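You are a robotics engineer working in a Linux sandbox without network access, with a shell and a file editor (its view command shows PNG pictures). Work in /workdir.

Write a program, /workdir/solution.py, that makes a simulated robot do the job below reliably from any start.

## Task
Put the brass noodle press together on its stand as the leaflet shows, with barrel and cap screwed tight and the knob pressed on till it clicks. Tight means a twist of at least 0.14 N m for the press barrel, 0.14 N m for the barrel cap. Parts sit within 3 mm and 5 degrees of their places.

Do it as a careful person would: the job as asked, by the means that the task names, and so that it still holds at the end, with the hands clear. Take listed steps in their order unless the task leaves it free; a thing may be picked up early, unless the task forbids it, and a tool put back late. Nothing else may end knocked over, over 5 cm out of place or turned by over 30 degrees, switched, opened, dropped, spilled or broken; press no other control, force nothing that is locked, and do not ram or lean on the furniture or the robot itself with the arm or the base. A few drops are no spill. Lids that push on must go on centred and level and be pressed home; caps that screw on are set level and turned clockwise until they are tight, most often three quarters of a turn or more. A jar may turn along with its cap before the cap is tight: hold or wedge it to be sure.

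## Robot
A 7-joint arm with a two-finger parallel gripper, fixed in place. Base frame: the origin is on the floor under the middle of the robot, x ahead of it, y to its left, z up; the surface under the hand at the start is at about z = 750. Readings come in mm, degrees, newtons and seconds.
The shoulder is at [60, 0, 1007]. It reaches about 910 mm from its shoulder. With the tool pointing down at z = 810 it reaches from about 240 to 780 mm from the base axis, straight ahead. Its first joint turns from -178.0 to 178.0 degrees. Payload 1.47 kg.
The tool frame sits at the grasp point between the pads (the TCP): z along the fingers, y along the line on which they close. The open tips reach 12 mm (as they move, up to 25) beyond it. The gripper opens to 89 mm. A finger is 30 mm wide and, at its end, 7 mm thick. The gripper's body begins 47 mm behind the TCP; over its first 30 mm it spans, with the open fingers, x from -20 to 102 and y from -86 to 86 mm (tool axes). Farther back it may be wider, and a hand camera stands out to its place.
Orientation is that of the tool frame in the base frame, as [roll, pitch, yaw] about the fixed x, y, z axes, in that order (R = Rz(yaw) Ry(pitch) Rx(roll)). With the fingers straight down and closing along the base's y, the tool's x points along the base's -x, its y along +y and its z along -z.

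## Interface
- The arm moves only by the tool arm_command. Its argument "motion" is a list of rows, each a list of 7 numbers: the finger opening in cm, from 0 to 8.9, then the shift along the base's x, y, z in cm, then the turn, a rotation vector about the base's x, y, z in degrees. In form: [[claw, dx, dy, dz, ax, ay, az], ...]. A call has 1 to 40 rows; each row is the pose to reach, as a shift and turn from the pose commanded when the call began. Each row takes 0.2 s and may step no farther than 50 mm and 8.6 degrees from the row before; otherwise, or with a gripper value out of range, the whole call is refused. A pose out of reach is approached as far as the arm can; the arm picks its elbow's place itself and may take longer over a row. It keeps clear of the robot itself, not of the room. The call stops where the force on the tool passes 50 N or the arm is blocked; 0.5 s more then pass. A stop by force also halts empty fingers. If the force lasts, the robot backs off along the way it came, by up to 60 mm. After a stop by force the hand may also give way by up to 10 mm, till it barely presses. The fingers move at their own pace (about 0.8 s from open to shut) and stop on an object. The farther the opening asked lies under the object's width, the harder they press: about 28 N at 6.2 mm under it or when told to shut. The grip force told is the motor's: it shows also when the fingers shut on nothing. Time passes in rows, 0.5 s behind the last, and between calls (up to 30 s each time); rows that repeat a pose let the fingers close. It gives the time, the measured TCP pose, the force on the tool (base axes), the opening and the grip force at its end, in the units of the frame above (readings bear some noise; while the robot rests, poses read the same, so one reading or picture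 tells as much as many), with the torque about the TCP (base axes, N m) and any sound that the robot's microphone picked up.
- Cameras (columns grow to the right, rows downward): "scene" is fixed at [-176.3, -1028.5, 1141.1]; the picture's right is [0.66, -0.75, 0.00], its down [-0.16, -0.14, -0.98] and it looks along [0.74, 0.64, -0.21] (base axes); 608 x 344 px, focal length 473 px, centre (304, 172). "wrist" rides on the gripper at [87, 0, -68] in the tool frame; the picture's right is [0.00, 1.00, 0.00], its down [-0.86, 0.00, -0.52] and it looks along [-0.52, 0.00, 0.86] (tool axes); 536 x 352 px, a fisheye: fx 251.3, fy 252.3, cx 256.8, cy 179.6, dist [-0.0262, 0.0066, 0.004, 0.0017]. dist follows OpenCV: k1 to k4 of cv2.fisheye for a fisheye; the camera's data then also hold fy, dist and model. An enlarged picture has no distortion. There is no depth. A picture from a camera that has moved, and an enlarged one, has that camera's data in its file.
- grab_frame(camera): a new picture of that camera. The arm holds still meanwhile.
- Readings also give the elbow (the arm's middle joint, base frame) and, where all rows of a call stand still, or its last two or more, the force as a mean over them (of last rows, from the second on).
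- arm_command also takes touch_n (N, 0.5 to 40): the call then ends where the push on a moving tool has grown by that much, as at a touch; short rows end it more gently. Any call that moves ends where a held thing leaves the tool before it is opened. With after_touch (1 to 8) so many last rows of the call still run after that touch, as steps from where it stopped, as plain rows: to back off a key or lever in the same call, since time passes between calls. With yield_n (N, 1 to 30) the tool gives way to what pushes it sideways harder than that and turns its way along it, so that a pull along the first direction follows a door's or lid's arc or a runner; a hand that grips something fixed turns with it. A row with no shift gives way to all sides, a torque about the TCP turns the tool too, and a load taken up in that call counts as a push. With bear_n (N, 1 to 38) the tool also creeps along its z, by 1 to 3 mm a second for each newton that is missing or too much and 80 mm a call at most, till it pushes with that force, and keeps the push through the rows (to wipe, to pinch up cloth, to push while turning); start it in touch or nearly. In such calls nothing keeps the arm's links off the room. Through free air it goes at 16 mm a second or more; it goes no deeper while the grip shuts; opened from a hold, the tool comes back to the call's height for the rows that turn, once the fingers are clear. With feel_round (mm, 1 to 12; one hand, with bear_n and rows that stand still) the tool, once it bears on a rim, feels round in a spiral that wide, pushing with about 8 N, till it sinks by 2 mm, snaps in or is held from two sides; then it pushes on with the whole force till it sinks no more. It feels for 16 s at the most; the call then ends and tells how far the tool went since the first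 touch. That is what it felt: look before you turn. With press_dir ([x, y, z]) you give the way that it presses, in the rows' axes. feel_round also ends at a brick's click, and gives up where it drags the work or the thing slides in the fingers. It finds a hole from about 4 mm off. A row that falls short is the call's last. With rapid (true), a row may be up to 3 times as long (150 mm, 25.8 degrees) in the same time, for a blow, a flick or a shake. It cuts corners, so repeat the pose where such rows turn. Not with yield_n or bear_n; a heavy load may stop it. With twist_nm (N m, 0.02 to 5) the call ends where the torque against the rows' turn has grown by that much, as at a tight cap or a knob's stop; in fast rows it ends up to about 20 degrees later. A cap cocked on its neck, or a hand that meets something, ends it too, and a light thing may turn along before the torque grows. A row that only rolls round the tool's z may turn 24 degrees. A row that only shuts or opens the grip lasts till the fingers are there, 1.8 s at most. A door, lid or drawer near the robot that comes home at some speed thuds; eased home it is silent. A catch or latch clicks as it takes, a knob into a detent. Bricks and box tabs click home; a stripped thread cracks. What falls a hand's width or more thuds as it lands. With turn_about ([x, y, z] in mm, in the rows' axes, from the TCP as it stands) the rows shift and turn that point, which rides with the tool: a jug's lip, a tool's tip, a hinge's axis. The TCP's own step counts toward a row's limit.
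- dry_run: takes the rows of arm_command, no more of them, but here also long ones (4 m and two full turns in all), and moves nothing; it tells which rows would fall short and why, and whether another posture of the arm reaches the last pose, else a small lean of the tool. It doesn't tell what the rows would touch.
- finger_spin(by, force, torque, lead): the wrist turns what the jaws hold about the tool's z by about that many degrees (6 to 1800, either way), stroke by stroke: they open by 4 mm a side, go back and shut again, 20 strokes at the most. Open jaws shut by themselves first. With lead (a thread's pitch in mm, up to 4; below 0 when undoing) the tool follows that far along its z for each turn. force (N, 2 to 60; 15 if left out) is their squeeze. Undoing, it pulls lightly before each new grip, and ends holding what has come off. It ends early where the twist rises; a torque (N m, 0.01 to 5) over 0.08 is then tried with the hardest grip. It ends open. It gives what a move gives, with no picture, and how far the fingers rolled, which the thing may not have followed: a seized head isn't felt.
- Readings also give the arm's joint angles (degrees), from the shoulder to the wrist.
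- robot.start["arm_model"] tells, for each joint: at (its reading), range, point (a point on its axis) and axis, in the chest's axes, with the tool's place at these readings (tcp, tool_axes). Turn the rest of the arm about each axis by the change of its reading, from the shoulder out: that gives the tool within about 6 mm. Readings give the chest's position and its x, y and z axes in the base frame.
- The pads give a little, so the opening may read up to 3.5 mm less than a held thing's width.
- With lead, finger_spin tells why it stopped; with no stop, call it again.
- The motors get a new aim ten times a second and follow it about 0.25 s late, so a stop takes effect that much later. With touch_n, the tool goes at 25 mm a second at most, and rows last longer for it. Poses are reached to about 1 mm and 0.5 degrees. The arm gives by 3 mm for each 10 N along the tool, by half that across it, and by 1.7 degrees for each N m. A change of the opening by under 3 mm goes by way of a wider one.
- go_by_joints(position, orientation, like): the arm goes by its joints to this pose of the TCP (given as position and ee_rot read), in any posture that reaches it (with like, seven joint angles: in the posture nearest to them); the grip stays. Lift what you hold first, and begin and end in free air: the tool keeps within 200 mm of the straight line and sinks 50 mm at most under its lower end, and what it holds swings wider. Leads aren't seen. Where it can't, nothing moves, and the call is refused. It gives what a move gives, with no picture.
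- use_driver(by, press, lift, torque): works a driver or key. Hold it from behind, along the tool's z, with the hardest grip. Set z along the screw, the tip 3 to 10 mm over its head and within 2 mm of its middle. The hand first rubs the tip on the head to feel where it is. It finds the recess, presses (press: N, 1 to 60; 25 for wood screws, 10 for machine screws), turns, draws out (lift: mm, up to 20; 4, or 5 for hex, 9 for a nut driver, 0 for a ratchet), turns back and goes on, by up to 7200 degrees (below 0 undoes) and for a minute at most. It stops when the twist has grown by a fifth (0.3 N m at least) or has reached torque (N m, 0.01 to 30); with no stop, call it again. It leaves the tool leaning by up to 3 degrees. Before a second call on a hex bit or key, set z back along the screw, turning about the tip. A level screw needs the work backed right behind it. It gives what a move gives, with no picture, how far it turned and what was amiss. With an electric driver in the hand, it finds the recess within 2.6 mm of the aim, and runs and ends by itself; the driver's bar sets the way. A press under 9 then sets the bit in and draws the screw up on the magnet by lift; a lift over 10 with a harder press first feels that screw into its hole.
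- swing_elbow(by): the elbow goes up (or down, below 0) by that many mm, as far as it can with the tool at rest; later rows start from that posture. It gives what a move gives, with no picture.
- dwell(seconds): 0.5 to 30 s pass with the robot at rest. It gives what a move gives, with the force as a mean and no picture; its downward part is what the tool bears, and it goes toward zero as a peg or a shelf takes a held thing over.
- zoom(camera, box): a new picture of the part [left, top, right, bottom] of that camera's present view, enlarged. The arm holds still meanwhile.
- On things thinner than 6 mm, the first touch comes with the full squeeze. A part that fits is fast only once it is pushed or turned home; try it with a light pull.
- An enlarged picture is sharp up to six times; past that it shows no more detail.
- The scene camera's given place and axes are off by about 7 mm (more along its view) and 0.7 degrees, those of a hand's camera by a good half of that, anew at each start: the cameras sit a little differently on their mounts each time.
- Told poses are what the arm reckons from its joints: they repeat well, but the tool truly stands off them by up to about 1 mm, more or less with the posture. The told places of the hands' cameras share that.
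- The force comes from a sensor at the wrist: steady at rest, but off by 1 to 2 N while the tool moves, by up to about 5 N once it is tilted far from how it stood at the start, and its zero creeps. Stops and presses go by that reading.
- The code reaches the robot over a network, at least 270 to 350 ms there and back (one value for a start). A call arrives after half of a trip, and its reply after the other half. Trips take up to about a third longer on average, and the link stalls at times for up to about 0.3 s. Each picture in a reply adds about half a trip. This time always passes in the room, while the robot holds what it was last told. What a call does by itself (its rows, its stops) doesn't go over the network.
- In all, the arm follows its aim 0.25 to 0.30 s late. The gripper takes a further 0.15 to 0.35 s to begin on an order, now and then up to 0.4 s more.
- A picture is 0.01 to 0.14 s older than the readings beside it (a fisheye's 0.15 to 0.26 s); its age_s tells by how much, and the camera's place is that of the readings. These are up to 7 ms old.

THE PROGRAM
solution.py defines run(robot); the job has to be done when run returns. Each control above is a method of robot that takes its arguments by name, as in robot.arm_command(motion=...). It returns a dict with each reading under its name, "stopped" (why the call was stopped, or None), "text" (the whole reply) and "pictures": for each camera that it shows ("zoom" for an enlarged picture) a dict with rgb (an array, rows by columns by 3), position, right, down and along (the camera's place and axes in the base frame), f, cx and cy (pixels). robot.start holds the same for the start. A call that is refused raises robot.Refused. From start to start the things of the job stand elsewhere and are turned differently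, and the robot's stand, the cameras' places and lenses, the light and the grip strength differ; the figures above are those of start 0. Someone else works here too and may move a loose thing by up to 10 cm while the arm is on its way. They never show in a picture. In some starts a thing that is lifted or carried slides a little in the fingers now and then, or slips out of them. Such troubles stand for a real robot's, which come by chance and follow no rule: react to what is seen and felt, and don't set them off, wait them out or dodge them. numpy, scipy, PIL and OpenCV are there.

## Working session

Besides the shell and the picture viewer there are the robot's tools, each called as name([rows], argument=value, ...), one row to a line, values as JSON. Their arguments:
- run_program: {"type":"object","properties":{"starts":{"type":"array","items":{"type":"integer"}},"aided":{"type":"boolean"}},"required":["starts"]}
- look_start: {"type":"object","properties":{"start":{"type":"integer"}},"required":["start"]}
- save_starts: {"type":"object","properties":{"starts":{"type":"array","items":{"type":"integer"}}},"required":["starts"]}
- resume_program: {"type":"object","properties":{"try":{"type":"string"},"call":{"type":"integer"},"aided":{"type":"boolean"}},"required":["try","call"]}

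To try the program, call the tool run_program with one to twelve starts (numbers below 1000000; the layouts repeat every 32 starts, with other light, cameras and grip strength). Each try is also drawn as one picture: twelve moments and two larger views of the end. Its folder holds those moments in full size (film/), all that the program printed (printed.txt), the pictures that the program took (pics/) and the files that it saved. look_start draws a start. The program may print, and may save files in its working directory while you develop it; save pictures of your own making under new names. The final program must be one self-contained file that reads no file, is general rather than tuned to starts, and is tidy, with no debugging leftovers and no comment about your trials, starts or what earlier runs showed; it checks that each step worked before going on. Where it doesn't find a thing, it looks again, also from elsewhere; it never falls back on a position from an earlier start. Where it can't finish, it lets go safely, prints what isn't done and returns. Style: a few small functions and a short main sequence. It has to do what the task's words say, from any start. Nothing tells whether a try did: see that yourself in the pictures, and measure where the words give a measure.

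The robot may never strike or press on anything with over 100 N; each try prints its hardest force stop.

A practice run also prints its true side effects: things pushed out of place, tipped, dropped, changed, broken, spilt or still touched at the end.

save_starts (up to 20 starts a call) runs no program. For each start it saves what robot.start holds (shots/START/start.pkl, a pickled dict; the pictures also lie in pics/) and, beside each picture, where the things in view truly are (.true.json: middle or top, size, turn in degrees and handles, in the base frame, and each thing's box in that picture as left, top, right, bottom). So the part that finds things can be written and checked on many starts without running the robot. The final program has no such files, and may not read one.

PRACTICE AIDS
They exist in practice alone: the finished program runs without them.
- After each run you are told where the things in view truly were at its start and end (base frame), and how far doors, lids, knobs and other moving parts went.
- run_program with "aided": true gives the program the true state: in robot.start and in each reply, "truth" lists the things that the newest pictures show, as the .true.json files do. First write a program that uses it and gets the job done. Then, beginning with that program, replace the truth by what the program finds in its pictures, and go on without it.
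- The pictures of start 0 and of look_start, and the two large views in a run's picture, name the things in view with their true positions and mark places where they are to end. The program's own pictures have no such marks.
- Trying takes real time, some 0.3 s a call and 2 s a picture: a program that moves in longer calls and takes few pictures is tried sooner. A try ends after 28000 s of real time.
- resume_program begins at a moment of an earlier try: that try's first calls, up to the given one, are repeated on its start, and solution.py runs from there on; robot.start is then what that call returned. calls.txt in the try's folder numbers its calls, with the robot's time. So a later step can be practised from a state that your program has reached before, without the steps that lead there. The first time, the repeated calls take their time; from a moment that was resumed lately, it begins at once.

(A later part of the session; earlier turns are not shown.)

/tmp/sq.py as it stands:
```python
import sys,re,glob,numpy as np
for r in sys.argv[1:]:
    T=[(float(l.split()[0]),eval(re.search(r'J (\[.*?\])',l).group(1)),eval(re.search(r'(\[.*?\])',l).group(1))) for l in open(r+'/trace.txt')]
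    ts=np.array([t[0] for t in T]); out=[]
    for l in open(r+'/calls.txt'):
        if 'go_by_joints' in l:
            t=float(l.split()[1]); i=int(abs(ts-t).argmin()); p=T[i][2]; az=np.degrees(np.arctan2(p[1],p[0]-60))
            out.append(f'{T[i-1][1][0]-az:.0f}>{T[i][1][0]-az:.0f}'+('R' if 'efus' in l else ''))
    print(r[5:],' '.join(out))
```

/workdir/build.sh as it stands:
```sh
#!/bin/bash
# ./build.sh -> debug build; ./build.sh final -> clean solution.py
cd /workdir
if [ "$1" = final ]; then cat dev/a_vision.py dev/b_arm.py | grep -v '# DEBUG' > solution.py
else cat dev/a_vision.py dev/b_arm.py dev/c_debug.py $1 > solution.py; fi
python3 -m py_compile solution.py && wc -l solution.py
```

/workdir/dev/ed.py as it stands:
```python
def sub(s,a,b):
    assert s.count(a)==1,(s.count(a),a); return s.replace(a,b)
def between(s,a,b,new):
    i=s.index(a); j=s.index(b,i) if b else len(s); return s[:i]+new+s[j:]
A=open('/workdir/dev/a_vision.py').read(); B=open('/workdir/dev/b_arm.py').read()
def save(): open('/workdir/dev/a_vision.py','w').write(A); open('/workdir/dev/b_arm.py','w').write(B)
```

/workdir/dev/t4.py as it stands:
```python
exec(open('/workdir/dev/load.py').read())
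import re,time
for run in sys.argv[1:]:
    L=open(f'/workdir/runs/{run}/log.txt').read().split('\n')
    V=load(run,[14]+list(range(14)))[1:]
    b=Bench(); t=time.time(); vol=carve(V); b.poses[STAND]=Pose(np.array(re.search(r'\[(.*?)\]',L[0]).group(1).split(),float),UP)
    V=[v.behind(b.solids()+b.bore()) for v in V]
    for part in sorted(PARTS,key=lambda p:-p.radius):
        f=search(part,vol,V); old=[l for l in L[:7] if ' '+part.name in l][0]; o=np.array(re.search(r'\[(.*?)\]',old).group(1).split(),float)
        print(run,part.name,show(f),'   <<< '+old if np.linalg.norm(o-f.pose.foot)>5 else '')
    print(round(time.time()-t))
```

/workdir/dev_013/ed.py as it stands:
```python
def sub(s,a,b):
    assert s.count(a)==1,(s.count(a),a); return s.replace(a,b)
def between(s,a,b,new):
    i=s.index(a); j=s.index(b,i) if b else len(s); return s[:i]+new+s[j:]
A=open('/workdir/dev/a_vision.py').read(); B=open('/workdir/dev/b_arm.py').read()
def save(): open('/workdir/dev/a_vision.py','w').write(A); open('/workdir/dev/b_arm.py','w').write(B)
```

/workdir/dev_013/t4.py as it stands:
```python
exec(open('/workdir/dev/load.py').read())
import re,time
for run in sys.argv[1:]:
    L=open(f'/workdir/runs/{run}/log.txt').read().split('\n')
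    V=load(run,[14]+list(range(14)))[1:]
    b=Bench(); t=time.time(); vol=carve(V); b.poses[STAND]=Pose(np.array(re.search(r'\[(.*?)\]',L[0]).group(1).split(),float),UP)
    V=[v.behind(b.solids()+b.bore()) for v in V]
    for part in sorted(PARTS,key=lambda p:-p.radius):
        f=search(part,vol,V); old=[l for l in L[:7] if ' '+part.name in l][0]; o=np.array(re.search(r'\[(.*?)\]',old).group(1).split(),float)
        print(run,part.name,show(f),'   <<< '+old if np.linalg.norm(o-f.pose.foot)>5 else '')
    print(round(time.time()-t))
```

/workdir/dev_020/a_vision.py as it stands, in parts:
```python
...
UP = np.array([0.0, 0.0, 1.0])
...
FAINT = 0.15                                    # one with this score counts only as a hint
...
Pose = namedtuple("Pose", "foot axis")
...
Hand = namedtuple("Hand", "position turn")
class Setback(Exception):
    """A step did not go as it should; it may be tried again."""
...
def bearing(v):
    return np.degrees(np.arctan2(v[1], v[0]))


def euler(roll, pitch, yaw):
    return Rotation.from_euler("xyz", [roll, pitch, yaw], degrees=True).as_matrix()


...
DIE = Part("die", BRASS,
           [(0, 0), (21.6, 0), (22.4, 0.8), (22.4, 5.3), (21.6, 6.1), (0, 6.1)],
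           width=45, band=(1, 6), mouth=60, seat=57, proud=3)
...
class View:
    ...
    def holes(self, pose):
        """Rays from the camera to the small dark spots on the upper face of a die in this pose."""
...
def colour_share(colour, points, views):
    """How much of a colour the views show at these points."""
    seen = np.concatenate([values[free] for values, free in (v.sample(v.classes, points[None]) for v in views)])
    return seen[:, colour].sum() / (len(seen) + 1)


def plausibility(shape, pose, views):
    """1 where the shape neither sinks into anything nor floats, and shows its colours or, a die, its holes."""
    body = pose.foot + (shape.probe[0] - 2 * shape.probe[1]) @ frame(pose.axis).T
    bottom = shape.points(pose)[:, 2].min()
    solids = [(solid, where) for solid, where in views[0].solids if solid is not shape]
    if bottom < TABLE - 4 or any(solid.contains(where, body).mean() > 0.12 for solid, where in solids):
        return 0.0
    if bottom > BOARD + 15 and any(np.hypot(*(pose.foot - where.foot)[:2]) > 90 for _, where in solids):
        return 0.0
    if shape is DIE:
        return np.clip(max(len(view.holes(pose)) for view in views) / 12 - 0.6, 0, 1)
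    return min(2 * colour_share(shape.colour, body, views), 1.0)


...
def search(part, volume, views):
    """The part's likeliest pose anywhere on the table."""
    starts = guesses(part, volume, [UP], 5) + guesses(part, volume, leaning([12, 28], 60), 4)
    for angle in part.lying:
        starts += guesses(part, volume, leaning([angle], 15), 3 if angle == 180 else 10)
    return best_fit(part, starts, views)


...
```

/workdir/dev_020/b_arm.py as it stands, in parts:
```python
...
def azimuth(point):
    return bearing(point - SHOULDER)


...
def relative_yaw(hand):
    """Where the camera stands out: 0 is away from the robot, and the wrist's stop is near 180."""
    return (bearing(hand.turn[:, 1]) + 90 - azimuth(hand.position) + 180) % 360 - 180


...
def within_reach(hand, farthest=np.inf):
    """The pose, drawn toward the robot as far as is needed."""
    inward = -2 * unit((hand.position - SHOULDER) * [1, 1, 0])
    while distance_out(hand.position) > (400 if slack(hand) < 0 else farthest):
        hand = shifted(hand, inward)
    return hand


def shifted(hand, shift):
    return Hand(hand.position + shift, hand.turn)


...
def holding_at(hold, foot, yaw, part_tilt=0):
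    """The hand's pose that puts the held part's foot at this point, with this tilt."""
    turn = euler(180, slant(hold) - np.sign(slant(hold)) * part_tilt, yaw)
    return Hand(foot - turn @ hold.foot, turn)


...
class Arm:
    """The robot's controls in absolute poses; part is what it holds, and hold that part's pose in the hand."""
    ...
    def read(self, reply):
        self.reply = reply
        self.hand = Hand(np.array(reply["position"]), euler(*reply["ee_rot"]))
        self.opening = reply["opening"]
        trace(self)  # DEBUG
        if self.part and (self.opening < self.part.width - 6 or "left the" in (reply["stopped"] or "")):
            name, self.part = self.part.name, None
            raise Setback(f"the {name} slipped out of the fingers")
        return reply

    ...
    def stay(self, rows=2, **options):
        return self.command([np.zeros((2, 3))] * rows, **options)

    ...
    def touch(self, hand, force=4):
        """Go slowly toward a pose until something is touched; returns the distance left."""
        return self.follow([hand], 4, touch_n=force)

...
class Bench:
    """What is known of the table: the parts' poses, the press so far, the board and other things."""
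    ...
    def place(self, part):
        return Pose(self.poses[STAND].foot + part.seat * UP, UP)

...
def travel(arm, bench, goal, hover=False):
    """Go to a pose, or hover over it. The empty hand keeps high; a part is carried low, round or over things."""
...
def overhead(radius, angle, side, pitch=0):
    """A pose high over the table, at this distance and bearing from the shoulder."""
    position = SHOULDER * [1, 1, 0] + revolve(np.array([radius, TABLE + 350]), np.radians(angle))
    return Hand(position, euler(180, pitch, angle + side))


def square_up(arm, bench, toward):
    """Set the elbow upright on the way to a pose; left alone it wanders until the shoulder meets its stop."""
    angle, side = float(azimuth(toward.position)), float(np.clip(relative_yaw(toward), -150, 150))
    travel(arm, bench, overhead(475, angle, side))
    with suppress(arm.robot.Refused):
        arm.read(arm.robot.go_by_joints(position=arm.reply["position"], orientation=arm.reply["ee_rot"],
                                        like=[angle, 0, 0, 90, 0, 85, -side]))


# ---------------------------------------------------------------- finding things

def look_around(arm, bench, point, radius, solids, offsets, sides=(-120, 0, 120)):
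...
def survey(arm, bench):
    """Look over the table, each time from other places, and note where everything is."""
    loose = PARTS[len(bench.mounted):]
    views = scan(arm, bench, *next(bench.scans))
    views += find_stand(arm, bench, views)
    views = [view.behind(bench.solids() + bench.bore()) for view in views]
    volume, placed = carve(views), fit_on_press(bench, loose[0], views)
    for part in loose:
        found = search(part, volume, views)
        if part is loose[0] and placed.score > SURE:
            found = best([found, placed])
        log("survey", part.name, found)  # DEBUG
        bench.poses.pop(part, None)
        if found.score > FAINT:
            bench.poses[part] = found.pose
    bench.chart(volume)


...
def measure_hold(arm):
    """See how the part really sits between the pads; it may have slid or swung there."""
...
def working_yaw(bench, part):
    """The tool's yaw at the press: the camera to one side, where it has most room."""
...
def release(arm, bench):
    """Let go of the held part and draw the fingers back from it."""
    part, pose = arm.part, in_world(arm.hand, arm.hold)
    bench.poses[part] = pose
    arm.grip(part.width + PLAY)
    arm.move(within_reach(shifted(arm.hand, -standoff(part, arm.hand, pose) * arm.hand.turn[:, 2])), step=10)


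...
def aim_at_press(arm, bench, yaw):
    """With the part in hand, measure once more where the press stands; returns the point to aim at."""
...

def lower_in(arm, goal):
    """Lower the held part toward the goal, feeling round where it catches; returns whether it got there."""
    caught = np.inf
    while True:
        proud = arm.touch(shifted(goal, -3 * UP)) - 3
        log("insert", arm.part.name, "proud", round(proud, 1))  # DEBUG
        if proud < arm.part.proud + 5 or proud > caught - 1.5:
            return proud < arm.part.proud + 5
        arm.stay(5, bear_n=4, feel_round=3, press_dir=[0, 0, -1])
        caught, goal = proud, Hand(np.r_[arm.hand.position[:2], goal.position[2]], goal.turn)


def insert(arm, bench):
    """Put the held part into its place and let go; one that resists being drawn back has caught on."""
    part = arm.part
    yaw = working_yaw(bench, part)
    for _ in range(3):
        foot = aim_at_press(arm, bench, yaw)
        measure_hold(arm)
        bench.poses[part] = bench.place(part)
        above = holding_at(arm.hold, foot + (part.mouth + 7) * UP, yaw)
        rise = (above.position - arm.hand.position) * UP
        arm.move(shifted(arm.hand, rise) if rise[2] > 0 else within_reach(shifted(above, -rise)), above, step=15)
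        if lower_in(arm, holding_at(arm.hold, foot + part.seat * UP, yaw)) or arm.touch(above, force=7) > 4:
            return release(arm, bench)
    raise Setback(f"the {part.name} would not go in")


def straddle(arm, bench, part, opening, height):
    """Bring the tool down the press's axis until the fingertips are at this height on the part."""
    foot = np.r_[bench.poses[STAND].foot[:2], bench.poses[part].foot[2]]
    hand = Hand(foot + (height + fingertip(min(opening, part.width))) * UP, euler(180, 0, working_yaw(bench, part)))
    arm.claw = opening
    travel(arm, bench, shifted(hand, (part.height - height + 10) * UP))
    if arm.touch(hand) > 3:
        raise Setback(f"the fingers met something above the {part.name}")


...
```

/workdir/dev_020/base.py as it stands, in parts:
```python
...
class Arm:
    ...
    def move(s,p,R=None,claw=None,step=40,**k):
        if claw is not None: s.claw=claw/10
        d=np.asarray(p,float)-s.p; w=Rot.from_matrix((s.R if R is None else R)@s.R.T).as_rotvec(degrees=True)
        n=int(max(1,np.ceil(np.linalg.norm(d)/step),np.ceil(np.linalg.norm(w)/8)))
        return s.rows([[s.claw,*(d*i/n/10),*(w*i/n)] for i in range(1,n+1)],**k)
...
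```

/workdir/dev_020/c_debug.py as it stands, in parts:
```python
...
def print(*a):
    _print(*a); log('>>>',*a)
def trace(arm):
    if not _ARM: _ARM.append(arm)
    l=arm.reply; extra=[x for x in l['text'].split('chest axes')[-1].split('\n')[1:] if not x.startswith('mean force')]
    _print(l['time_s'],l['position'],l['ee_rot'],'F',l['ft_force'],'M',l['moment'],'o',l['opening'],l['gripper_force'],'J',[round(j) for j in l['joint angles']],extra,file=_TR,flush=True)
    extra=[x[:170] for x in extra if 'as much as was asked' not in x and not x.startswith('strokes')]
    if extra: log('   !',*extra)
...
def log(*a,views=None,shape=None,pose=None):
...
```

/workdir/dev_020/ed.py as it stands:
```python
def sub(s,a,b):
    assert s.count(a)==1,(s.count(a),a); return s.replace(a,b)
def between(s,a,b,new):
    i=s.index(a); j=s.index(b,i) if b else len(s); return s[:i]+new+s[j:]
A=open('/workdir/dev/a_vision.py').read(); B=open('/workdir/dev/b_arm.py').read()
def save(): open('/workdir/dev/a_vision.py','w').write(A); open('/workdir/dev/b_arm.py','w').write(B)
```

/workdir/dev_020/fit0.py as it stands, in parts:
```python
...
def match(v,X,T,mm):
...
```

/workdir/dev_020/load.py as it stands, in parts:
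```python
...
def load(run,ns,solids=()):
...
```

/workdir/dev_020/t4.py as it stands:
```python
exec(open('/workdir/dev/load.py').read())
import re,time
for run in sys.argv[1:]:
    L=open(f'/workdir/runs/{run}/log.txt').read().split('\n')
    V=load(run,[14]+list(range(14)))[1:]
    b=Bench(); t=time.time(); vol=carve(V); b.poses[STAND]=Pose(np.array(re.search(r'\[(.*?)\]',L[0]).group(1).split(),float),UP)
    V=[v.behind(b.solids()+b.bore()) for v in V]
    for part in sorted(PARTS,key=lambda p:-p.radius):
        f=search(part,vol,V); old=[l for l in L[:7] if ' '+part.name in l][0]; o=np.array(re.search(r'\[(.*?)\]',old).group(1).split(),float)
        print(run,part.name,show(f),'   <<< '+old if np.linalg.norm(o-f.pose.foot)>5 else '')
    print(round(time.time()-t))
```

```bash
cd /workdir && cat > /tmp/e4.py <<'EOF'
exec(open('/workdir/dev/ed.py').read())
B=between(B,"def lower_in","def straddle",'''def lower_in(arm, goal):
    """Lower the held part toward the goal, feeling round where it catches; returns whether it came to rest there."""
    caught = np.inf
    while True:
        proud = arm.touch(shifted(goal, -6 * UP)) - 6
        log("insert", arm.part.name, "proud", round(proud, 1), arm.touched)  # DEBUG
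        if arm.touched and proud < arm.part.proud + 5:
            return True
        if not arm.touched or proud > caught - 1.5:
            return False
        arm.stay(5, bear_n=4, feel_round=3, press_dir=[0, 0, -1])
        caught, goal = proud, Hand(np.r_[arm.hand.position[:2], goal.position[2]], goal.turn)


def insert(arm, bench):
    """Put the held part into its place and let go; one that resists being drawn back has caught on."""
    part = arm.part
    yaw = working_yaw(bench, part)
    for _ in range(3):
        foot = aim_at_press(arm, bench, yaw)
        measure_hold(arm)
        bench.poses[part] = bench.place(part)
        above = holding_at(arm.hold, foot + (part.mouth + 7) * UP, yaw)
        rise = (above.position - arm.hand.position) * UP
        arm.move(shifted(arm.hand, rise) if rise[2] > 0 else within_reach(shifted(above, -rise)), above, step=15)
        if lower_in(arm, holding_at(arm.hold, foot + part.seat * UP, yaw)):
            return release(arm, bench)
        if arm.touch(above, force=7) > 4 and arm.touched:
            return release(arm, bench)
    raise Setback(f"the {part.name} would not go in")


''')
B=sub(B,'''        self.opening = reply["opening"]
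''','''        self.opening, self.touched = reply["opening"], bool(reply["stopped"])
''')
save()
EOF
python3 /tmp/e4.py && ./build.sh && python3 - <<'EOF'
import pickle
s=pickle.load(open('/workdir/shots/0/start.pkl','rb')); print(s.keys(), s.get('stopped','MISSING'))
EOF
grep -h -A1 -B1 "as much as was asked" runs/020_start64/trace.txt | head -5 | cut -c1-250
# were all final insertion touches reported as stopped?
python3 - <<'EOF'
import glob,re
n=m=0
for r in sorted(glob.glob('/workdir/runs/0[12][0236]_start*')):
    try: T=open(r+'/trace.txt').read().split('\n')
    except Exception: continue
    for l in open(r+'/log.txt'):
        if ' insert ' in l:
            t=float(l.split()[0]); c=[x for x in T if x and abs(float(x.split()[0])-t)<=.51]; n+=1
            if not any('stopped' in x for x in c): m+=1; print(r[-11:],l.strip(),c[-1][:200] if c else None)
print(n,m)
EOF
```

```text
1214 solution.py
dict_keys(['stopped', 'text', 'time_s', 'position', 'ee_rot', 'ft_force', 'moment', 'opening', 'gripper_force', 'joint angles', 'elbow', 'chest position', 'chest axes', 'pictures', 'arm_model']) None
143.0 [574.7, -381.6, 842.0] [-180.0, 0.5, -96.1] F [-0.2, -0.1, -0.4] M [0.02, -0.02, 0.0] o 44.4 25.8 J [-37, 41, 0, 80, 0, 60, 59] []
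144.7 [575.2, -381.8, 833.9] [-180.0, 0.0, -96.7] F [0.0, -0.2, 0.4] M [0.03, -0.02, -0.01] o 44.4 25.6 J [-36, 41, 0, 80, 0, 59, 60] ["stopped in row 4: the force on the tool changed by as much as was asked; the commanded pose now lies on the row's 
146.4 [575.2, -381.8, 833.9] [-180.0, 0.0, -96.7] F [-0.6, -0.3, 0.2] M [0.05, -0.06, 0.0] o 58.3 0.1 J [-36, 41, 0, 80, 0, 59, 60] []
--
200.2 [574.9, -382.3, 898.0] [179.7, -0.3, -96.5] F [-0.6, 0.2, -5.5] M [-0.03, -0.07, 0.01] o 47.5 25.5 J [-62, 44, 40, 74, -28, 71, 75] []
/010_start1 460 insert plunger proud -0.0 460.1 [573.4, -390.6, 924.1] [-179.9, 0.1, 22.5] F [0.2, 0.1, 0.3] M [0.0, 0.05, 0.01] o 14.1 27.9 J [-31, 38, -9, 71, 6, 72, -63] []
/010_start1 711 insert knob proud -0.9 711.0 [573.5, -391.0, 952.4] [-180.0, -1.0, 22.8] F [-0.5, 0.2, 2.3] M [-0.08, 0.17, 0.01] o 41.6 28.0 J [-32, 37, -8, 68, 6, 75, -63] ['heard: snap']
010_start11 739 insert knob proud -1.4 739.4 [515.7, -437.6, 952.8] [179.9, -0.3, 16.1] F [-0.6, 0.8, 3.3] M [0.01, 0.08, 0.02] o 41.6 27.6 J [-39, 33, -7, 73, 4, 73, -62] []
/010_start3 494 insert plunger proud -2.1 494.0 [619.7, -330.2, 921.2] [-180.0, -0.3, 29.5] F [-0.3, -0.1, -2.3] M [0.0, -0.06, 0.0] o 14.0 28.4 J [-29, 39, -3, 70, 2, 71, -61] []
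012_start15 593 insert knob proud -1.2 593.4 [517.1, -333.2, 952.8] [-179.9, 0.1, 24.0] F [-1.2, 0.3, 3.7] M [0.01, -0.05, 0.01] o 41.2 28.1 J [-21, 20, -18, 94, 7, 67, -64] []
013_start35 712 insert knob proud -0.8 711.9 [624.1, -334.8, 954.5] [-180.0, 0.3, 29.5] F [-0.3, 1.0, 2.7] M [-0.07, 0.13, 0.0] o 41.2 27.1 J [-25, 41, -9, 62, 6, 78, -63] []
013_start36 954 insert knob proud -0.6 953.7 [560.0, -244.1, 952.0] [-179.8, -0.1, 33.9] F [-1.3, 0.2, 3.0] M [0.03, 0.03, 0.0] o 41.6 25.8 J [-1, 19, -29, 97, 10, 66, -67] []
013_start44 675 insert knob proud -0.6 675.3 [602.5, -270.0, 953.4] [180.0, 0.2, 33.4] F [0.0, -0.4, 2.7] M [0.14, 0.16, 0.02] o 42.0 28.4 J [-10, 29, -22, 82, 11, 71, -66] []
013_start46 574 insert knob proud -0.9 574.1 [568.0, -335.7, 951.6] [179.8, 0.0, 26.4] F [0.1, -0.5, 2.5] M [-0.16, -0.04, -0.01] o 41.3 27.0 J [-30, 28, -4, 82, 2, 70, -61] ['heard: snap']
016_start33 892 insert plunger proud -0.4 892.3 [573.6, -393.0, 924.2] [-179.8, -0.2, 22.6] F [0.2, 1.7, 0.2] M [-0.21, 0.03, -0.01] o 13.7 25.8 J [-31, 38, -10, 70, 6, 72, -64] []
016_start33 1379 insert knob proud -0.7 1379.0 [573.6, -392.5, 954.5] [-179.9, 0.3, 22.6] F [-0.1, 1.6, 2.7] M [-0.17, 0.13, -0.01] o 41.6 25.8 J [-31, 38, -10, 66, 6, 77, -63] []
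016_start39 1368 insert knob proud -1.8 1368.0 [521.3, -403.5, 952.8] [180.0, 0.2, 19.1] F [-0.6, -0.1, 1.4] M [0.02, 0.0, 0.01] o 41.7 22.7 J [-14, 34, -38, 79, 21, 74, -72] []
016_start41 312 insert die proud -0.3 311.7 [618.8, -337.1, 834.9] [-180.0, -5.9, 29.1] F [-0.4, -0.2, 2.4] M [-0.05, 0.0, 0.0] o 44.6 27.6 J [-31, 41, -2, 80, 8, 56, -66] []
020_start70 920 insert knob proud -2.7 920.4 [526.1, -442.0, 952.8] [179.8, 0.0, -103.3] F [-0.3, 0.3, 0.0] M [0.03, -0.12, 0.0] o 41.0 27.4 J [-25, 40, -30, 68, 19, 77, 50] []
202 14
```

```bash
cd /workdir && sed -i 's/arm.touch(shifted(goal, -6 \* UP)) - 6/arm.touch(shifted(goal, -12 * UP)) - 12/' dev/b_arm.py && grep -n "shifted(goal, -" dev/b_arm.py && ./build.sh
```

```text
589:        proud = arm.touch(shifted(goal, -12 * UP)) - 12
1214 solution.py
```

run_program(starts=[72,73,74,75,76,77,78,79])

```text
start 72: the program ran to its end; ended at 803 s after 257 calls; force stops 0; side effects: none; picture: runs/021_start72/film.png
truly, at the start (base frame, mm): press stand middle [591.0, -323.0, 780.0], turned -14.0 degrees; noodle die middle [503.0, -90.0, 769.0], turned -90.0 degrees; plunger middle [529.0, 239.0, 809.0], turned -145.0 degrees; press barrel middle [423.0, 24.0, 802.0], turned -56.0 degrees; barrel cap middle [624.0, 21.0, 769.0], turned -87.0 degrees; wooden knob middle [523.0, 110.0, 775.0], turned -105.0 degrees; press board middle [558.0, 10.0, 758.0], turned -90.0 degrees; tumbler middle [730.0, -105.0, 796.0], turned -90.0 degrees
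truly, at the end (base frame, mm): press stand middle [591.0, -322.0, 780.0], turned -16.0 degrees; plunger middle [591.0, -322.0, 872.0], turned 153.0 degrees; press barrel middle [591.0, -322.0, 845.0], turned -88.0 degrees; barrel cap middle [591.0, -322.0, 892.0], turned -41.0 degrees; wooden knob middle [591.0, -322.0, 935.0], turned -151.0 degrees; leaflet middle [843.0, -512.0, 883.0], turned -88.0 degrees; tumbler middle [730.0, -105.0, 796.0], turned -90.0 degrees; mug middle [865.0, -125.0, 797.0], turned 110.0 degrees
Setback: the die was not found.
The press is put together.

start 73: the program ran to its end; ended at 704 s after 218 calls; force stops 0; side effects: none; picture: runs/021_start73/film.png
truly, at the start (base frame, mm): press stand middle [621.0, -337.0, 780.0], turned 38.0 degrees; noodle die middle [503.0, -90.0, 769.0], turned -90.0 degrees; plunger middle [617.0, 104.0, 817.0], turned -2.0 degrees; press barrel middle [600.0, -38.0, 805.0], turned -80.0 degrees; barrel cap middle [430.0, 1.0, 767.0], turned 1.0 degrees; wooden knob middle [484.0, 133.0, 775.0], turned -50.0 degrees; press board middle [558.0, 10.0, 758.0], turned -90.0 degrees; tumbler middle [730.0, -105.0, 796.0], turned -90.0 degrees; teaspoon middle [695.0, 30.0, 757.0], turned -84.0 degrees
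truly, at the end (base frame, mm): press stand middle [621.0, -336.0, 780.0], turned 37.0 degrees; plunger middle [621.0, -337.0, 872.0], turned 27.0 degrees; press barrel middle [621.0, -336.0, 845.0], turned -68.0 degrees; barrel cap middle [621.0, -336.0, 892.0], turned -14.0 degrees; wooden knob middle [621.0, -337.0, 935.0], turned -97.0 degrees; tumbler middle [730.0, -105.0, 796.0], turned -90.0 degrees; leaflet middle [866.0, -515.0, 883.0], turned -86.0 degrees; mug middle [865.0, -125.0, 797.0], turned 110.0 degrees
The press is put together.

start 74: the program ran to its end; ended at 997 s after 338 calls; force stops 0; side effects: none; picture: runs/021_start74/film.png
truly, at the start (base frame, mm): press stand middle [583.0, -292.0, 780.0], turned -30.0 degrees; noodle die middle [493.0, -46.0, 769.0], turned -91.0 degrees; plunger middle [562.0, -188.0, 770.0], turned -2.0 degrees; press barrel middle [471.0, 35.0, 805.0], turned -103.0 degrees; barrel cap middle [429.0, 120.0, 768.0], turned -86.0 degrees; wooden knob middle [464.0, -174.0, 767.0], turned 36.0 degrees; press board middle [550.0, 54.0, 758.0], turned -91.0 degrees
truly, at the end (base frame, mm): press stand middle [583.0, -292.0, 780.0], turned -31.0 degrees; plunger middle [583.0, -293.0, 872.0], turned -25.0 degrees; press barrel middle [583.0, -292.0, 845.0], turned -133.0 degrees; barrel cap middle [583.0, -292.0, 892.0], turned 170.0 degrees; wooden knob middle [583.0, -293.0, 935.0], turned -155.0 degrees; leaflet middle [826.0, -455.0, 883.0], turned -85.0 degrees; tumbler middle [730.0, -55.0, 796.0], turned -90.0 degrees
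Setback: the knob is not where it was.
The press is put together.

start 75: the program ran to its end; ended at 897 s after 293 calls; force stops 0; side effects: none; picture: runs/021_start75/film.png
truly, at the start (base frame, mm): press stand middle [515.0, -437.0, 780.0], turned 106.0 degrees; noodle die middle [503.0, -190.0, 769.0], turned -90.0 degrees; plunger middle [584.0, -135.0, 817.0], turned 16.0 degrees; press barrel middle [674.0, -366.0, 797.0], turned 60.0 degrees; barrel cap middle [432.0, -51.0, 767.0], turned -142.0 degrees; wooden knob middle [422.0, -195.0, 767.0], turned -49.0 degrees; press board middle [558.0, -90.0, 758.0], turned -90.0 degrees; tumbler middle [730.0, -205.0, 796.0], turned -90.0 degrees; teaspoon middle [695.0, -70.0, 757.0], turned -84.0 degrees
truly, at the end (base frame, mm): press stand middle [515.0, -437.0, 780.0], turned 105.0 degrees; plunger middle [515.0, -438.0, 872.0], turned -12.0 degrees; press barrel middle [515.0, -437.0, 845.0], turned -161.0 degrees; barrel cap middle [515.0, -437.0, 892.0], turned 145.0 degrees; wooden knob middle [515.0, -438.0, 935.0], turned -63.0 degrees; tumbler middle [730.0, -205.0, 796.0], turned -90.0 degrees; bread crumb middle [810.0, -350.0, 752.0], turned -90.0 degrees
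Setback: the arm did not get through.
The press is put together.

start 76: the program ran to its end; ended at 908 s after 301 calls; force stops 0; side effects: none; picture: runs/021_start76/film.png
truly, at the start (base frame, mm): press stand middle [604.0, -271.0, 780.0], turned -156.0 degrees; noodle die middle [503.0, -40.0, 769.0], turned -90.0 degrees; plunger middle [538.0, 162.0, 817.0], turned 9.0 degrees; press barrel middle [461.0, -128.0, 802.0], turned 77.0 degrees; barrel cap middle [453.0, 161.0, 769.0], turned 126.0 degrees; wooden knob middle [623.0, 251.0, 768.0], turned -9.0 degrees
truly, at the end (base frame, mm): press stand middle [605.0, -270.0, 780.0], turned -159.0 degrees; press barrel middle [605.0, -270.0, 845.0], turned 63.0 degrees; barrel cap middle [605.0, -270.0, 892.0], turned 84.0 degrees; wooden knob middle [605.0, -270.0, 935.0], turned -27.0 degrees; tumbler middle [730.0, -55.0, 796.0], turned -90.0 degrees; leaflet middle [879.0, -467.0, 883.0], turned -89.0 degrees; mug middle [865.0, -75.0, 797.0], turned 110.0 degrees
Setback: the plunger slipped out of the fingers.
The press is put together.

start 77: the program ran to its end; ended at 883 s after 289 calls; force stops 0; side effects: none; picture: runs/021_start77/film.png
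truly, at the start (base frame, mm): press stand middle [520.0, -313.0, 780.0], turned 37.0 degrees; noodle die middle [499.0, -92.0, 769.0], turned -88.0 degrees; plunger middle [638.0, -237.0, 763.0], turned 35.0 degrees; press barrel middle [732.0, -223.0, 797.0], turned -37.0 degrees; barrel cap middle [488.0, -10.0, 769.0], turned -82.0 degrees; wooden knob middle [560.0, 237.0, 767.0], turned -145.0 degrees; press board middle [551.0, 10.0, 758.0], turned -88.0 degrees; tumbler middle [730.0, -105.0, 796.0], turned -90.0 degrees; teaspoon middle [695.0, 30.0, 757.0], turned -84.0 degrees
truly, at the end (base frame, mm): press stand middle [520.0, -313.0, 780.0], turned 37.0 degrees; plunger middle [520.0, -314.0, 872.0], turned -114.0 degrees; press barrel middle [520.0, -313.0, 845.0], turned -40.0 degrees; barrel cap middle [520.0, -313.0, 892.0], turned -114.0 degrees; wooden knob middle [520.0, -314.0, 935.0], turned 51.0 degrees; leaflet middle [832.0, -502.0, 883.0], turned -85.0 degrees; tumbler middle [730.0, -105.0, 796.0], turned -90.0 degrees
The press is put together.

start 78: the program ran to its end; ended at 705 s after 216 calls; force stops 0; side effects: none; picture: runs/021_start78/film.png
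truly, at the start (base frame, mm): press stand middle [568.0, -336.0, 780.0], turned -108.0 degrees; noodle die middle [445.0, -86.0, 769.0], turned -88.0 degrees; plunger middle [547.0, -32.0, 817.0], turned 115.0 degrees; press barrel middle [576.0, -154.0, 804.0], turned -7.0 degrees; barrel cap middle [475.0, 193.0, 766.0], turned 33.0 degrees; wooden knob middle [451.0, -187.0, 767.0], turned -84.0 degrees; press board middle [496.0, 16.0, 758.0], turned -88.0 degrees; teaspoon middle [645.0, 30.0, 757.0], turned -84.0 degrees; tumbler middle [680.0, -105.0, 796.0], turned -90.0 degrees
truly, at the end (base frame, mm): press stand middle [568.0, -336.0, 780.0], turned -109.0 degrees; plunger middle [569.0, -336.0, 872.0], turned 82.0 degrees; press barrel middle [568.0, -336.0, 845.0], turned -27.0 degrees; barrel cap middle [568.0, -336.0, 892.0], turned -33.0 degrees; wooden knob middle [569.0, -336.0, 935.0], turned -87.0 degrees; leaflet middle [797.0, -498.0, 883.0], turned -89.0 degrees; tumbler middle [680.0, -105.0, 796.0], turned -90.0 degrees; mug middle [815.0, -125.0, 797.0], turned 110.0 degrees
The press is put together.

start 79: the program ran to its end; ended at 710 s after 217 calls; force stops 0; side effects: none; picture: runs/021_start79/film.png
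truly, at the start (base frame, mm): press stand middle [517.0, -333.0, 780.0], turned 71.0 degrees; noodle die middle [444.0, -140.0, 769.0], turned -88.0 degrees; plunger middle [558.0, 111.0, 817.0], turned -144.0 degrees; press barrel middle [529.0, -170.0, 805.0], turned -153.0 degrees; barrel cap middle [404.0, 6.0, 769.0], turned 160.0 degrees; wooden knob middle [517.0, 37.0, 775.0], turned 91.0 degrees
truly, at the end (base frame, mm): press stand middle [517.0, -332.0, 780.0], turned 70.0 degrees; press barrel middle [517.0, -332.0, 845.0], turned -175.0 degrees; barrel cap middle [517.0, -332.0, 892.0], turned 124.0 degrees; wooden knob middle [517.0, -333.0, 935.0], turned 54.0 degrees; tumbler middle [680.0, -155.0, 796.0], turned -90.0 degrees; leaflet middle [787.0, -563.0, 883.0], turned -87.0 degrees; mug middle [815.0, -175.0, 797.0], turned 110.0 degrees; press board middle [496.0, -39.0, 758.0], turned -88.0 degrees
The press is put together.
```

```bash
cd /workdir; rm -rf dev_020; cp -r dev dev_021; head -16 runs/021_start72/log.txt | cut -c1-170; echo; grep -B6 -A4 "did not get" runs/021_start75/log.txt | cut -c1-200; python3 /tmp/sq.py runs/021_start75;  for s in 72 73 74 75 76 77 78 79; do echo == $s; grep "insert\|short by\|pull\|heard" runs/021_start$s/log.txt | cut -c1-80 | sed 's/^[0-9]* //' | tr '\n' ';' | sed 's/  */ /g'; echo; done
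```

```text
75 stand 0.44 [ 590.8 -322.7  750. ] tilt 0.0 to 13 [-1.63 -2.41 11.77] [-0.29  0.32 -0.23]
75 survey die 0.00 [503.4 -90.  767. ] tilt 1.8 to -75
75 survey barrel 0.37 [431.8  24.3 753.8] tilt 11.5 to -178
75 survey plunger 0.42 [529.8 238.9 750.5] tilt 0.7 to -177
75 survey cap 0.41 [625.3  20.8 760.7] tilt 11.0 to 160
75 survey knob 0.34 [522.4 112.5 756.4] tilt 5.4 to -89
75 >>> Setback: the die was not found.
178 stand 0.44 [ 590.8 -322.7  750. ] tilt 0.0 to 34 [-1.24 -2.56 11.84] [-0.3   0.25 -0.22]
178 survey die 0.46 [503.1 -90.1 765.8] tilt 1.9 to -31
178 survey barrel 0.39 [431.6  23.9 755.1] tilt 11.2 to -177
178 survey plunger 0.41 [529.8 239.7 749.2] tilt 0.6 to -152
178 survey cap 0.43 [624.1  22.3 759.7] tilt 5.5 to -77
178 survey knob 0.34 [522.2 112.  756.5] tilt 3.6 to -71
217 locate die 0.60 [503.2 -90.  766.3] tilt 1.1 to -131 #28
217 offset die [-87.5 232.8 -41. ] 0.3
217 grip die cost 33 bite 2.5 yaw -64 slant 0 rest 0

464 grip cap cost 12 bite 6.5 yaw -37 slant 0 rest 0
478 last look cap 0.67 [434.2 -50.7 757. ] tilt 11.8 to -177 #51
491 press 0.45 [ 515.8 -436.4  750. ] tilt 0.0 to -66 #52
491 hold cap 0.69 [ 1.6 -0.  25. ] tilt 179.6 to 180 was [ 0.7  0.  24.9] 0.69 #53
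491    taken [ 1.5  0.  25. ] 0.2
494    short by 37.2 [-175.5, -60.7, 93.4, 74.1, 60.9, 94.6, 33.5] 
497 >>> Setback: the arm did not get through.
505 set down [560.  13. 783.] 1.7
590 stand 0.50 [ 515.2 -436.1  750. ] tilt 0.0 to -73 [-2.71  0.51 -4.84] [-0.2  -0.01  0.17]
590 survey cap 0.55 [559.2  12.5 759. ] tilt 0.7 to -101
590 survey knob 0.37 [ 419.3 -192.8  748.4] tilt 6.2 to -28
021_start75 -24>-24 -29>-29 7>7 -11>-11 15>15 14>14 -2>-2 7>7 -70>-65 -114>-5 -11>-11 27>27 2>2 15>15 -19>-19
== 72
insert die proud 2.7 True;insert barrel proud 6.8 True;insert plunger proud 1.1 True;insert cap proud 4.9 True; ! heard: snap;insert knob proud -0.2 True;pull 2.74;
== 73
insert die proud 2.1 True;insert barrel proud 6.0 True;insert plunger proud -0.1 True;insert cap proud 6.4 True; ! heard: snap;insert knob proud -0.1 True;pull 3.01;
== 74
insert die proud 1.4 True;insert barrel proud 5.8 True;insert plunger proud -0.3 True;insert cap proud 5.9 True;insert knob proud 11.9 True; ! heard: snap stopped in row 5: it sank and bears again, or is held from ;insert knob proud -0.3 True;pull 3.14;
== 75
insert die proud 0.3 True;insert barrel proud 5.8 True;insert plunger proud 0.8 True; short by 37.2 [-175.5, -60.7, 93.4, 74.1, 60.9, 94.6, 33.5] ;insert cap proud 6.2 True; ! heard: snap;insert knob proud -0.5 True;pull 3.33;
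== 76
insert die proud 1.2 True;insert barrel proud 5.4 True;insert plunger proud 0.1 True;insert cap proud 5.4 True; ! heard: snap;insert knob proud 0.0 True;pull 3.11;
== 77
insert die proud 2.3 True;insert barrel proud 6.1 True;insert plunger proud 0.5 True;insert cap proud 6.5 True; ! heard: snap;insert knob proud -1.0 True;pull 3.16;
== 78
insert die proud 3.0 True;insert barrel proud 6.0 True;insert plunger proud 2.7 True;insert cap proud 6.3 True;insert knob proud 11.4 True; ! heard: snap stopped in row 5: it sank and bears again, or is held from ;insert knob proud -0.1 True;pull 3.28;
== 79
insert die proud 1.6 True;insert barrel proud 6.6 True;insert plunger proud 0.6 True;insert cap proud 6.1 True; ! heard: snap;insert knob proud -0.4 True;pull 3.07;
```

```bash
cd /workdir && awk '$1>445 && $1<498' runs/021_start75/trace.txt | sed 's/F \[.*J /J /' | cut -c1-150; python3 - <<'EOF'
import pickle
s=pickle.load(open('/workdir/shots/0/start.pkl','rb')); print(s['arm_model'])
EOF
cat > /tmp/t8.py <<'EOF'
exec(open('/workdir/dev/load.py').read())
import re,os
for run in sorted(r for r in os.listdir('/workdir/runs') if re.match(r'0(13|20|21)_start\d+$',r)):
    L=open(f'/workdir/runs/{run}/log.txt').read().split('\n')
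    V=load(run,[14]+list(range(14)))[1:]
    l=[x for x in L if 'locate die' in x][0]; n=int(l.split('#')[1])
    p=Pose(np.array(re.search(r'\[(.*?)\]',L[1]).group(1).split(),float),UP); q=Pose(np.array(re.search(r'\[(.*?)\]',l).group(1).split(),float),UP)
    print(run,[len(v.holes(p)) for v in V],[len(v.holes(q)) for v in load(run,[n,n+1,n+2])],L[1][:22])
EOF
python3 /tmp/t8.py
```

```text
448.0 [512.1, -422.7, 982.4] [179.7, 0.3, 76.4] J [-51, 30, 12, 74, -6, 76, -116] []
454.1 [407.3, 6.9, 968.0] [-179.7, -0.1, 112.1] J [-32, -27, 29, 139, 14, 66, -124] []
458.9 [490.9, -58.2, 967.7] [-180.0, 0.1, -7.5] J [-63, -11, 53, 124, 10, 63, -8] []
463.5 [392.8, -98.5, 967.3] [-179.9, 0.0, -127.7] J [-78, -41, 51, 138, 32, 73, 82] []
470.5 [531.1, -64.5, 1099.7] [179.7, -0.1, -44.6] J [-78, 0, 70, 95, 0, 85, 37] []
473.0 [531.0, -64.4, 1100.1] [179.7, 0.0, -44.6] J [-73, 0, 65, 95, 0, 85, 37] []
477.5 [419.5, -51.1, 820.1] [-170.8, -8.0, -45.7] J [-60, -16, 58, 158, 40, 24, 7] []
481.1 [427.9, -49.6, 781.3] [-171.4, -7.7, -45.6] J [-77, 0, 70, 159, 10, 10, 28] []
483.3 [427.9, -49.2, 781.2] [-171.5, -7.7, -45.6] J [-77, 0, 70, 159, 9, 10, 29] []
488.4 [520.8, -287.6, 884.0] [-179.7, -0.1, -90.5] J [-157, -37, 114, 105, 38, 63, 34] []
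490.9 [526.7, -392.2, 967.1] [-179.8, 0.1, -103.7] J [-176, -51, 104, 77, 50, 87, 38] []
493.5 [525.7, -399.2, 967.1] [-179.9, -0.2, -103.5] J [-176, -61, 93, 74, 61, 95, 34] []
497.4 [480.3, -359.7, 967.6] [-179.9, -0.2, -103.6] J [-162, -58, 87, 92, 58, 91, 28] []
{'at': [89.91, -34.93, -71.58, 114.28, -33.42, 80.05, -151.47], 'range': [[-175.0, 175.0], [-116.0, 118.0], [-175.0, 175.0], [-3.0, 181.0], [-175.0, 175.0], [-95.0, 178.0], [-175.0, 175.0]], 'point': [[60.0, 0.0, 0.0], [60.0, 0.0, 0.0], [59.7, -167.8, 240.2], [109.6, -154.2, 249.7], [436.2, -25.4, 254.4], [436.2, -25.4, 254.4], [503.0, 11.0, 157.5]], 'axis': [[0.0, 0.0, 1.0], [-1.0, 0.0015, 0.0], [-0.0009, -0.5726, 0.8198], [-0.3149, 0.7783, 0.5432], [0.8655, 0.4704, -0.1722], [-0.4774, 0.8787, 0.0008], [0.0001, 0.001, -1.0]], 'slides': [False, False, False, False, False, False, False], 'tcp': [503.0, 11.1, 7.7], 'tool_axes': [[-1.0, 0.0002, -0.0001], [0.0002, 1.0, 0.001], [0.0001, 0.001, -1.0]]}
013_start34 [0, 17, 37, 12, 28, 37, 0, 0, 0, 0, 0, 0, 0, 0] [37, 37, 37] 68 survey die 0.48 [60
013_start35 [0, 23, 0, 37, 37, 37, 0, 36, 37, 0, 0, 0, 0, 0] [37, 37, 37] 67 survey die 0.51 [ 6
013_start36 [11, 0, 0, 2, 0, 0, 0, 0, 0, 0, 0, 0, 19, 0] [37, 37, 37] 70 survey die 0.50 [55
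013_start40 [7, 0, 1, 37, 15, 37, 2, 2, 8, 0, 0, 0, 0, 0] [37, 37, 37] 70 survey die 0.56 [50
013_start42 [37, 0, 0, 37, 0, 10, 0, 0, 0, 0, 0, 0, 0, 0] [37, 37, 37] 69 survey die 0.49 [49
013_start44 [37, 37, 37, 37, 37, 37, 33, 4, 0, 0, 0, 0, 0, 0] [37, 37, 37] 69 survey die 0.58 [50
013_start45 [26, 5, 0, 37, 34, 37, 0, 9, 34, 0, 0, 0, 0, 0] [37, 37, 37] 68 survey die 0.57 [49
013_start46 [0, 26, 37, 37, 37, 37, 37, 24, 0, 0, 0, 0, 0, 0] [37, 37, 37] 66 survey die 0.57 [44
020_start64 [0, 0, 0, 20, 0, 0, 34, 0, 0, 0, 0, 0, 0, 0] [37, 37, 37] 78 survey die 0.42 [ 4
020_start65 [0, 0, 0, 37, 1, 37, 20, 0, 37, 0, 0, 0, 0, 0] [37, 37, 37] 79 survey die 0.57 [ 4
020_start66 [37, 1, 0, 37, 6, 3, 0, 0, 0, 0, 0, 0, 0, 0] [37, 37, 37] 78 survey die 0.52 [60
020_start67 [0, 7, 0, 26, 34, 37, 0, 17, 37, 0, 0, 0, 0, 0] [37, 37, 37] 77 survey die 0.52 [ 6
020_start68 [0, 29, 2, 37, 36, 37, 0, 18, 0, 0, 16, 0, 0, 0] [37, 37, 37] 80 survey die 0.54 [55
020_start69 [11, 0, 0, 36, 3, 0, 0, 0, 0, 0, 0, 0, 0, 0] [37, 37, 37] 80 survey die 0.52 [55
020_start70 [0, 0, 0, 37, 12, 37, 36, 22, 37, 0, 0, 0, 0, 0] [37, 37, 37] 74 survey die 0.57 [ 4
020_start71 [13, 0, 0, 37, 3, 37, 36, 1, 37, 0, 0, 0, 0, 0] [37, 37, 37] 78 survey die 0.53 [ 4
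021_start72 [0, 0, 0, 0, 0, 3, 0, 0, 0, 0, 0, 0, 0, 0] [37, 37, 37] 75 survey die 0.00 [50
021_start73 [0, 0, 0, 35, 0, 19, 0, 0, 0, 0, 0, 0, 0, 0] [37, 37, 37] 78 survey die 0.53 [50
021_start74 [37, 1, 19, 37, 7, 37, 2, 0, 0, 0, 0, 0, 0, 0] [37, 37, 37] 75 survey die 0.52 [49
021_start75 [0, 0, 0, 37, 25, 37, 30, 27, 37, 0, 0, 0, 0, 0] [37, 37, 37] 76 survey die 0.51 [ 5
021_start76 [37, 0, 0, 37, 0, 37, 0, 0, 0, 0, 0, 0, 0, 0] [37, 37, 37] 76 survey die 0.54 [50
021_start77 [0, 6, 13, 37, 32, 37, 29, 6, 0, 0, 0, 0, 0, 0] [37, 37, 37] 77 survey die 0.57 [49
021_start78 [0, 3, 37, 37, 37, 37, 37, 36, 0, 0, 0, 0, 0, 0] [37, 37, 37] 78 survey die 0.61 [44
021_start79 [0, 0, 37, 37, 37, 37, 37, 36, 37, 0, 0, 0, 1, 0] [37, 37, 37] 81 survey die 0.59 [ 4
```

```bash
cd /workdir && cat > dev/x_posture.py <<'EOF'

def _run(robot):
    arm, bench = Arm(robot), Bench()
    def J(tag): log(tag, [round(j) for j in arm.reply["joint angles"]], arm.reply["position"], arm.reply["text"].split("time_s")[0][:150])
    def spoil():
        p = np.array([434., -51, 767])
        travel(arm, bench, Hand(np.array([512., -422, 982]), euler(180, 0, 76)))
        for side in (120, 0, -120):
            turn = euler(180, 0, azimuth(p) + side)
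            travel(arm, bench, Hand(np.r_[p[:2], 967] + 61 * turn[:, 0], turn))
        J('spoiled')
    def go(h, like):
        try: arm.read(robot.go_by_joints(position=[float(v) for v in h.position], orientation=[180, 0, float(bearing(h.turn[:, 0]))], like=like))
        except robot.Refused as e: log('refused', e)
    a, s = -8, -37
    like = [a, 0, 0, 90, 0, 85, -s]
    go(overhead(475, a, s), like); J('direct from start')
    spoil(); go(overhead(475, a, s), like); J('direct')
    spoil(); travel(arm, bench, overhead(475, a, s)); J('at 475'); go(overhead(560, a, s), [a, 15, 0, 80, 0, 85, -s]); J('to 560')
    travel(arm, bench, overhead(475, a, s)); J('back 475')
    spoil(); travel(arm, bench, overhead(475, a, s)); J('at 475'); go(shifted(overhead(475, a, s), -40 * UP), like); J('40 lower')
    spoil(); travel(arm, bench, overhead(560, a, s)); J('at 560'); arm.read(robot.swing_elbow(by=200)); J('swung')
    travel(arm, bench, Hand(np.array([428., -50, 900]), euler(180, 0, a + s))); J('near')
    travel(arm, bench, Hand(np.array([526., -400, 967]), euler(180, 0, -103))); J('press')
EOF
./build.sh dev/x_posture.py
```

```text
1238 solution.py
```

run_program(starts=[75], aided=true)

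```text
start 75: the program ran to its end; ended at 106 s after 28 calls; force stops 0; side effects: none; picture: runs/022_start75/film.png
truly, at the start (base frame, mm): press stand middle [515.0, -437.0, 780.0], turned 106.0 degrees; noodle die middle [503.0, -190.0, 769.0], turned -90.0 degrees; plunger middle [584.0, -135.0, 817.0], turned 16.0 degrees; press barrel middle [674.0, -366.0, 797.0], turned 60.0 degrees; barrel cap middle [432.0, -51.0, 767.0], turned -142.0 degrees; wooden knob middle [422.0, -195.0, 767.0], turned -49.0 degrees; press board middle [558.0, -90.0, 758.0], turned -90.0 degrees; tumbler middle [730.0, -205.0, 796.0], turned -90.0 degrees; teaspoon middle [695.0, -70.0, 757.0], turned -84.0 degrees
truly, at the end (base frame, mm): press stand middle [515.0, -437.0, 780.0], turned 106.0 degrees; noodle die middle [503.0, -190.0, 769.0], turned -90.0 degrees; plunger middle [584.0, -135.0, 817.0], turned 16.0 degrees; press barrel middle [674.0, -366.0, 797.0], turned 60.0 degrees; barrel cap middle [432.0, -51.0, 767.0], turned -142.0 degrees; wooden knob middle [422.0, -195.0, 767.0], turned -49.0 degrees; tumbler middle [730.0, -205.0, 796.0], turned -90.0 degrees; press board middle [558.0, -90.0, 758.0], turned -90.0 degrees; leaflet middle [857.0, -607.0, 883.0], turned -89.0 degrees; teaspoon middle [695.0, -70.0, 757.0], turned -84.0 degrees; mug middle [865.0, -225.0, 797.0], turned 110.0 degrees
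```

```bash
cd /workdir && cat $(ls -d runs/*_start75 | tail -1)/log.txt | cut -c1-220; ./build.sh
```

```text
3 direct from start [-18, 0, 10, 96, 0, 85, 37] [530.4, -65.9, 1100.6] 
22 spoiled [-63, -31, 40, 139, 22, 67, 92] [397.0, -99.5, 967.0] 
24 direct [-14, 0, 6, 95, 0, 85, 37] [531.0, -66.3, 1100.5] 
42 spoiled [-49, -27, 29, 139, 14, 65, 99] [396.7, -99.3, 966.4] 
46 at 475 [-37, -1, 29, 96, 0, 85, 37] [530.5, -66.2, 1100.4] 
48 to 560 [-8, 18, 0, 72, 0, 90, 37] [615.0, -78.2, 1099.3] 
50 back 475 [-8, 0, 0, 96, 0, 85, 37] [529.8, -65.4, 1099.9] 
67 spoiled [-49, -27, 29, 139, 14, 65, 99] [396.2, -99.4, 966.4] 
72 at 475 [-37, 0, 29, 95, 0, 85, 37] [530.3, -65.2, 1100.7] 
73 40 lower [-37, -1, 29, 103, 1, 78, 36] [530.1, -66.6, 1059.8] 
91 spoiled [-90, -52, 58, 136, 42, 81, 74] [396.3, -100.6, 967.1] 
95 at 560 [-143, -33, 110, 70, 31, 96, 19] [614.7, -77.2, 1100.0] 
97 swung [-155, -23, 134, 71, 17, 92, 27] [614.7, -77.7, 1100.3] 
101 near [-141, 20, 135, 143, -18, 52, 51] [427.8, -50.1, 899.4] 
106 press [-74, 38, 50, 77, -28, 78, 78] [526.4, -398.6, 967.6] 
1214 solution.py
```

```bash
cd /workdir && cat > /tmp/e5.py <<'EOF'
exec(open('/workdir/dev/ed.py').read())
B=between(B,"def square_up","# ---------------------------------------------------------------- finding",'''def square_up(arm, bench, toward):
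    """Set the elbow upright on the way to a pose, so that the shoulder keeps away from its stop."""
    angle, side = float(azimuth(toward.position)), float(np.clip(relative_yaw(toward), -150, 150))
    travel(arm, bench, overhead(475, angle, side))
    with suppress(arm.robot.Refused):
        arm.read(arm.robot.go_by_joints(position=overhead(550, angle, side).position.tolist(),
                                        orientation=[180, 0, (angle + side + 180) % 360 - 180],
                                        like=[angle, 16, 0, 75, 0, 89, -side]))


''')
A=sub(A,'''    if shape is DIE:
        return np.clip(max(len(view.holes(pose)) for view in views) / 12 - 0.6, 0, 1)
    return min(2 * colour_share(shape.colour, body, views), 1.0)
''','''    coloured = min(2 * colour_share(shape.colour, body, views), 1.0)
    if shape is DIE:
        return np.clip(max(len(view.holes(pose)) for view in views) / 12 - 0.6, 0.1 * coloured, 1)
    return coloured
''')
B=sub(B,'''    """Look over the table, each time from other places, and note where everything is."""''',
'''    """Look over the table, each time from other places. For the part that is next, any hint is kept."""''')
B=sub(B,'''        if found.score > FAINT:
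            bench.poses[part] = found.pose''','''        if found.score > (0 if part is loose[0] else FAINT):
            bench.poses[part] = found.pose''')
save()
EOF
python3 /tmp/e5.py && ./build.sh && python3 dev/t4.py 021_start72 020_start64 | grep -v "^[0-9]*$"
```

```text
1216 solution.py
021_start72 barrel 0.37 [431.8  24.3 753.8] tilt 11.5 to -178 
021_start72 cap 0.41 [625.3  20.7 760.9] tilt 11.4 to 161 
021_start72 die 0.05 [503.3 -90.  766.6] tilt 0.8 to -123 
021_start72 knob 0.34 [522.7 112.5 756.4] tilt 5.4 to -96 
021_start72 plunger 0.42 [529.8 238.9 750.5] tilt 0.7 to -175 
020_start64 barrel 0.38 [ 454.6 -121.5  761.1] tilt 0.7 to 119 
020_start64 cap 0.39 [ 418.  -302.7  752.4] tilt 7.4 to -112 
020_start64 die 0.42 [ 487.  -193.8  767.6] tilt 2.3 to -1 
020_start64 knob 0.34 [530.8 -55.9 758.2] tilt 16.0 to -35 
020_start64 plunger 0.41 [621.9 101.9 750. ] tilt 0.2 to -140 
```

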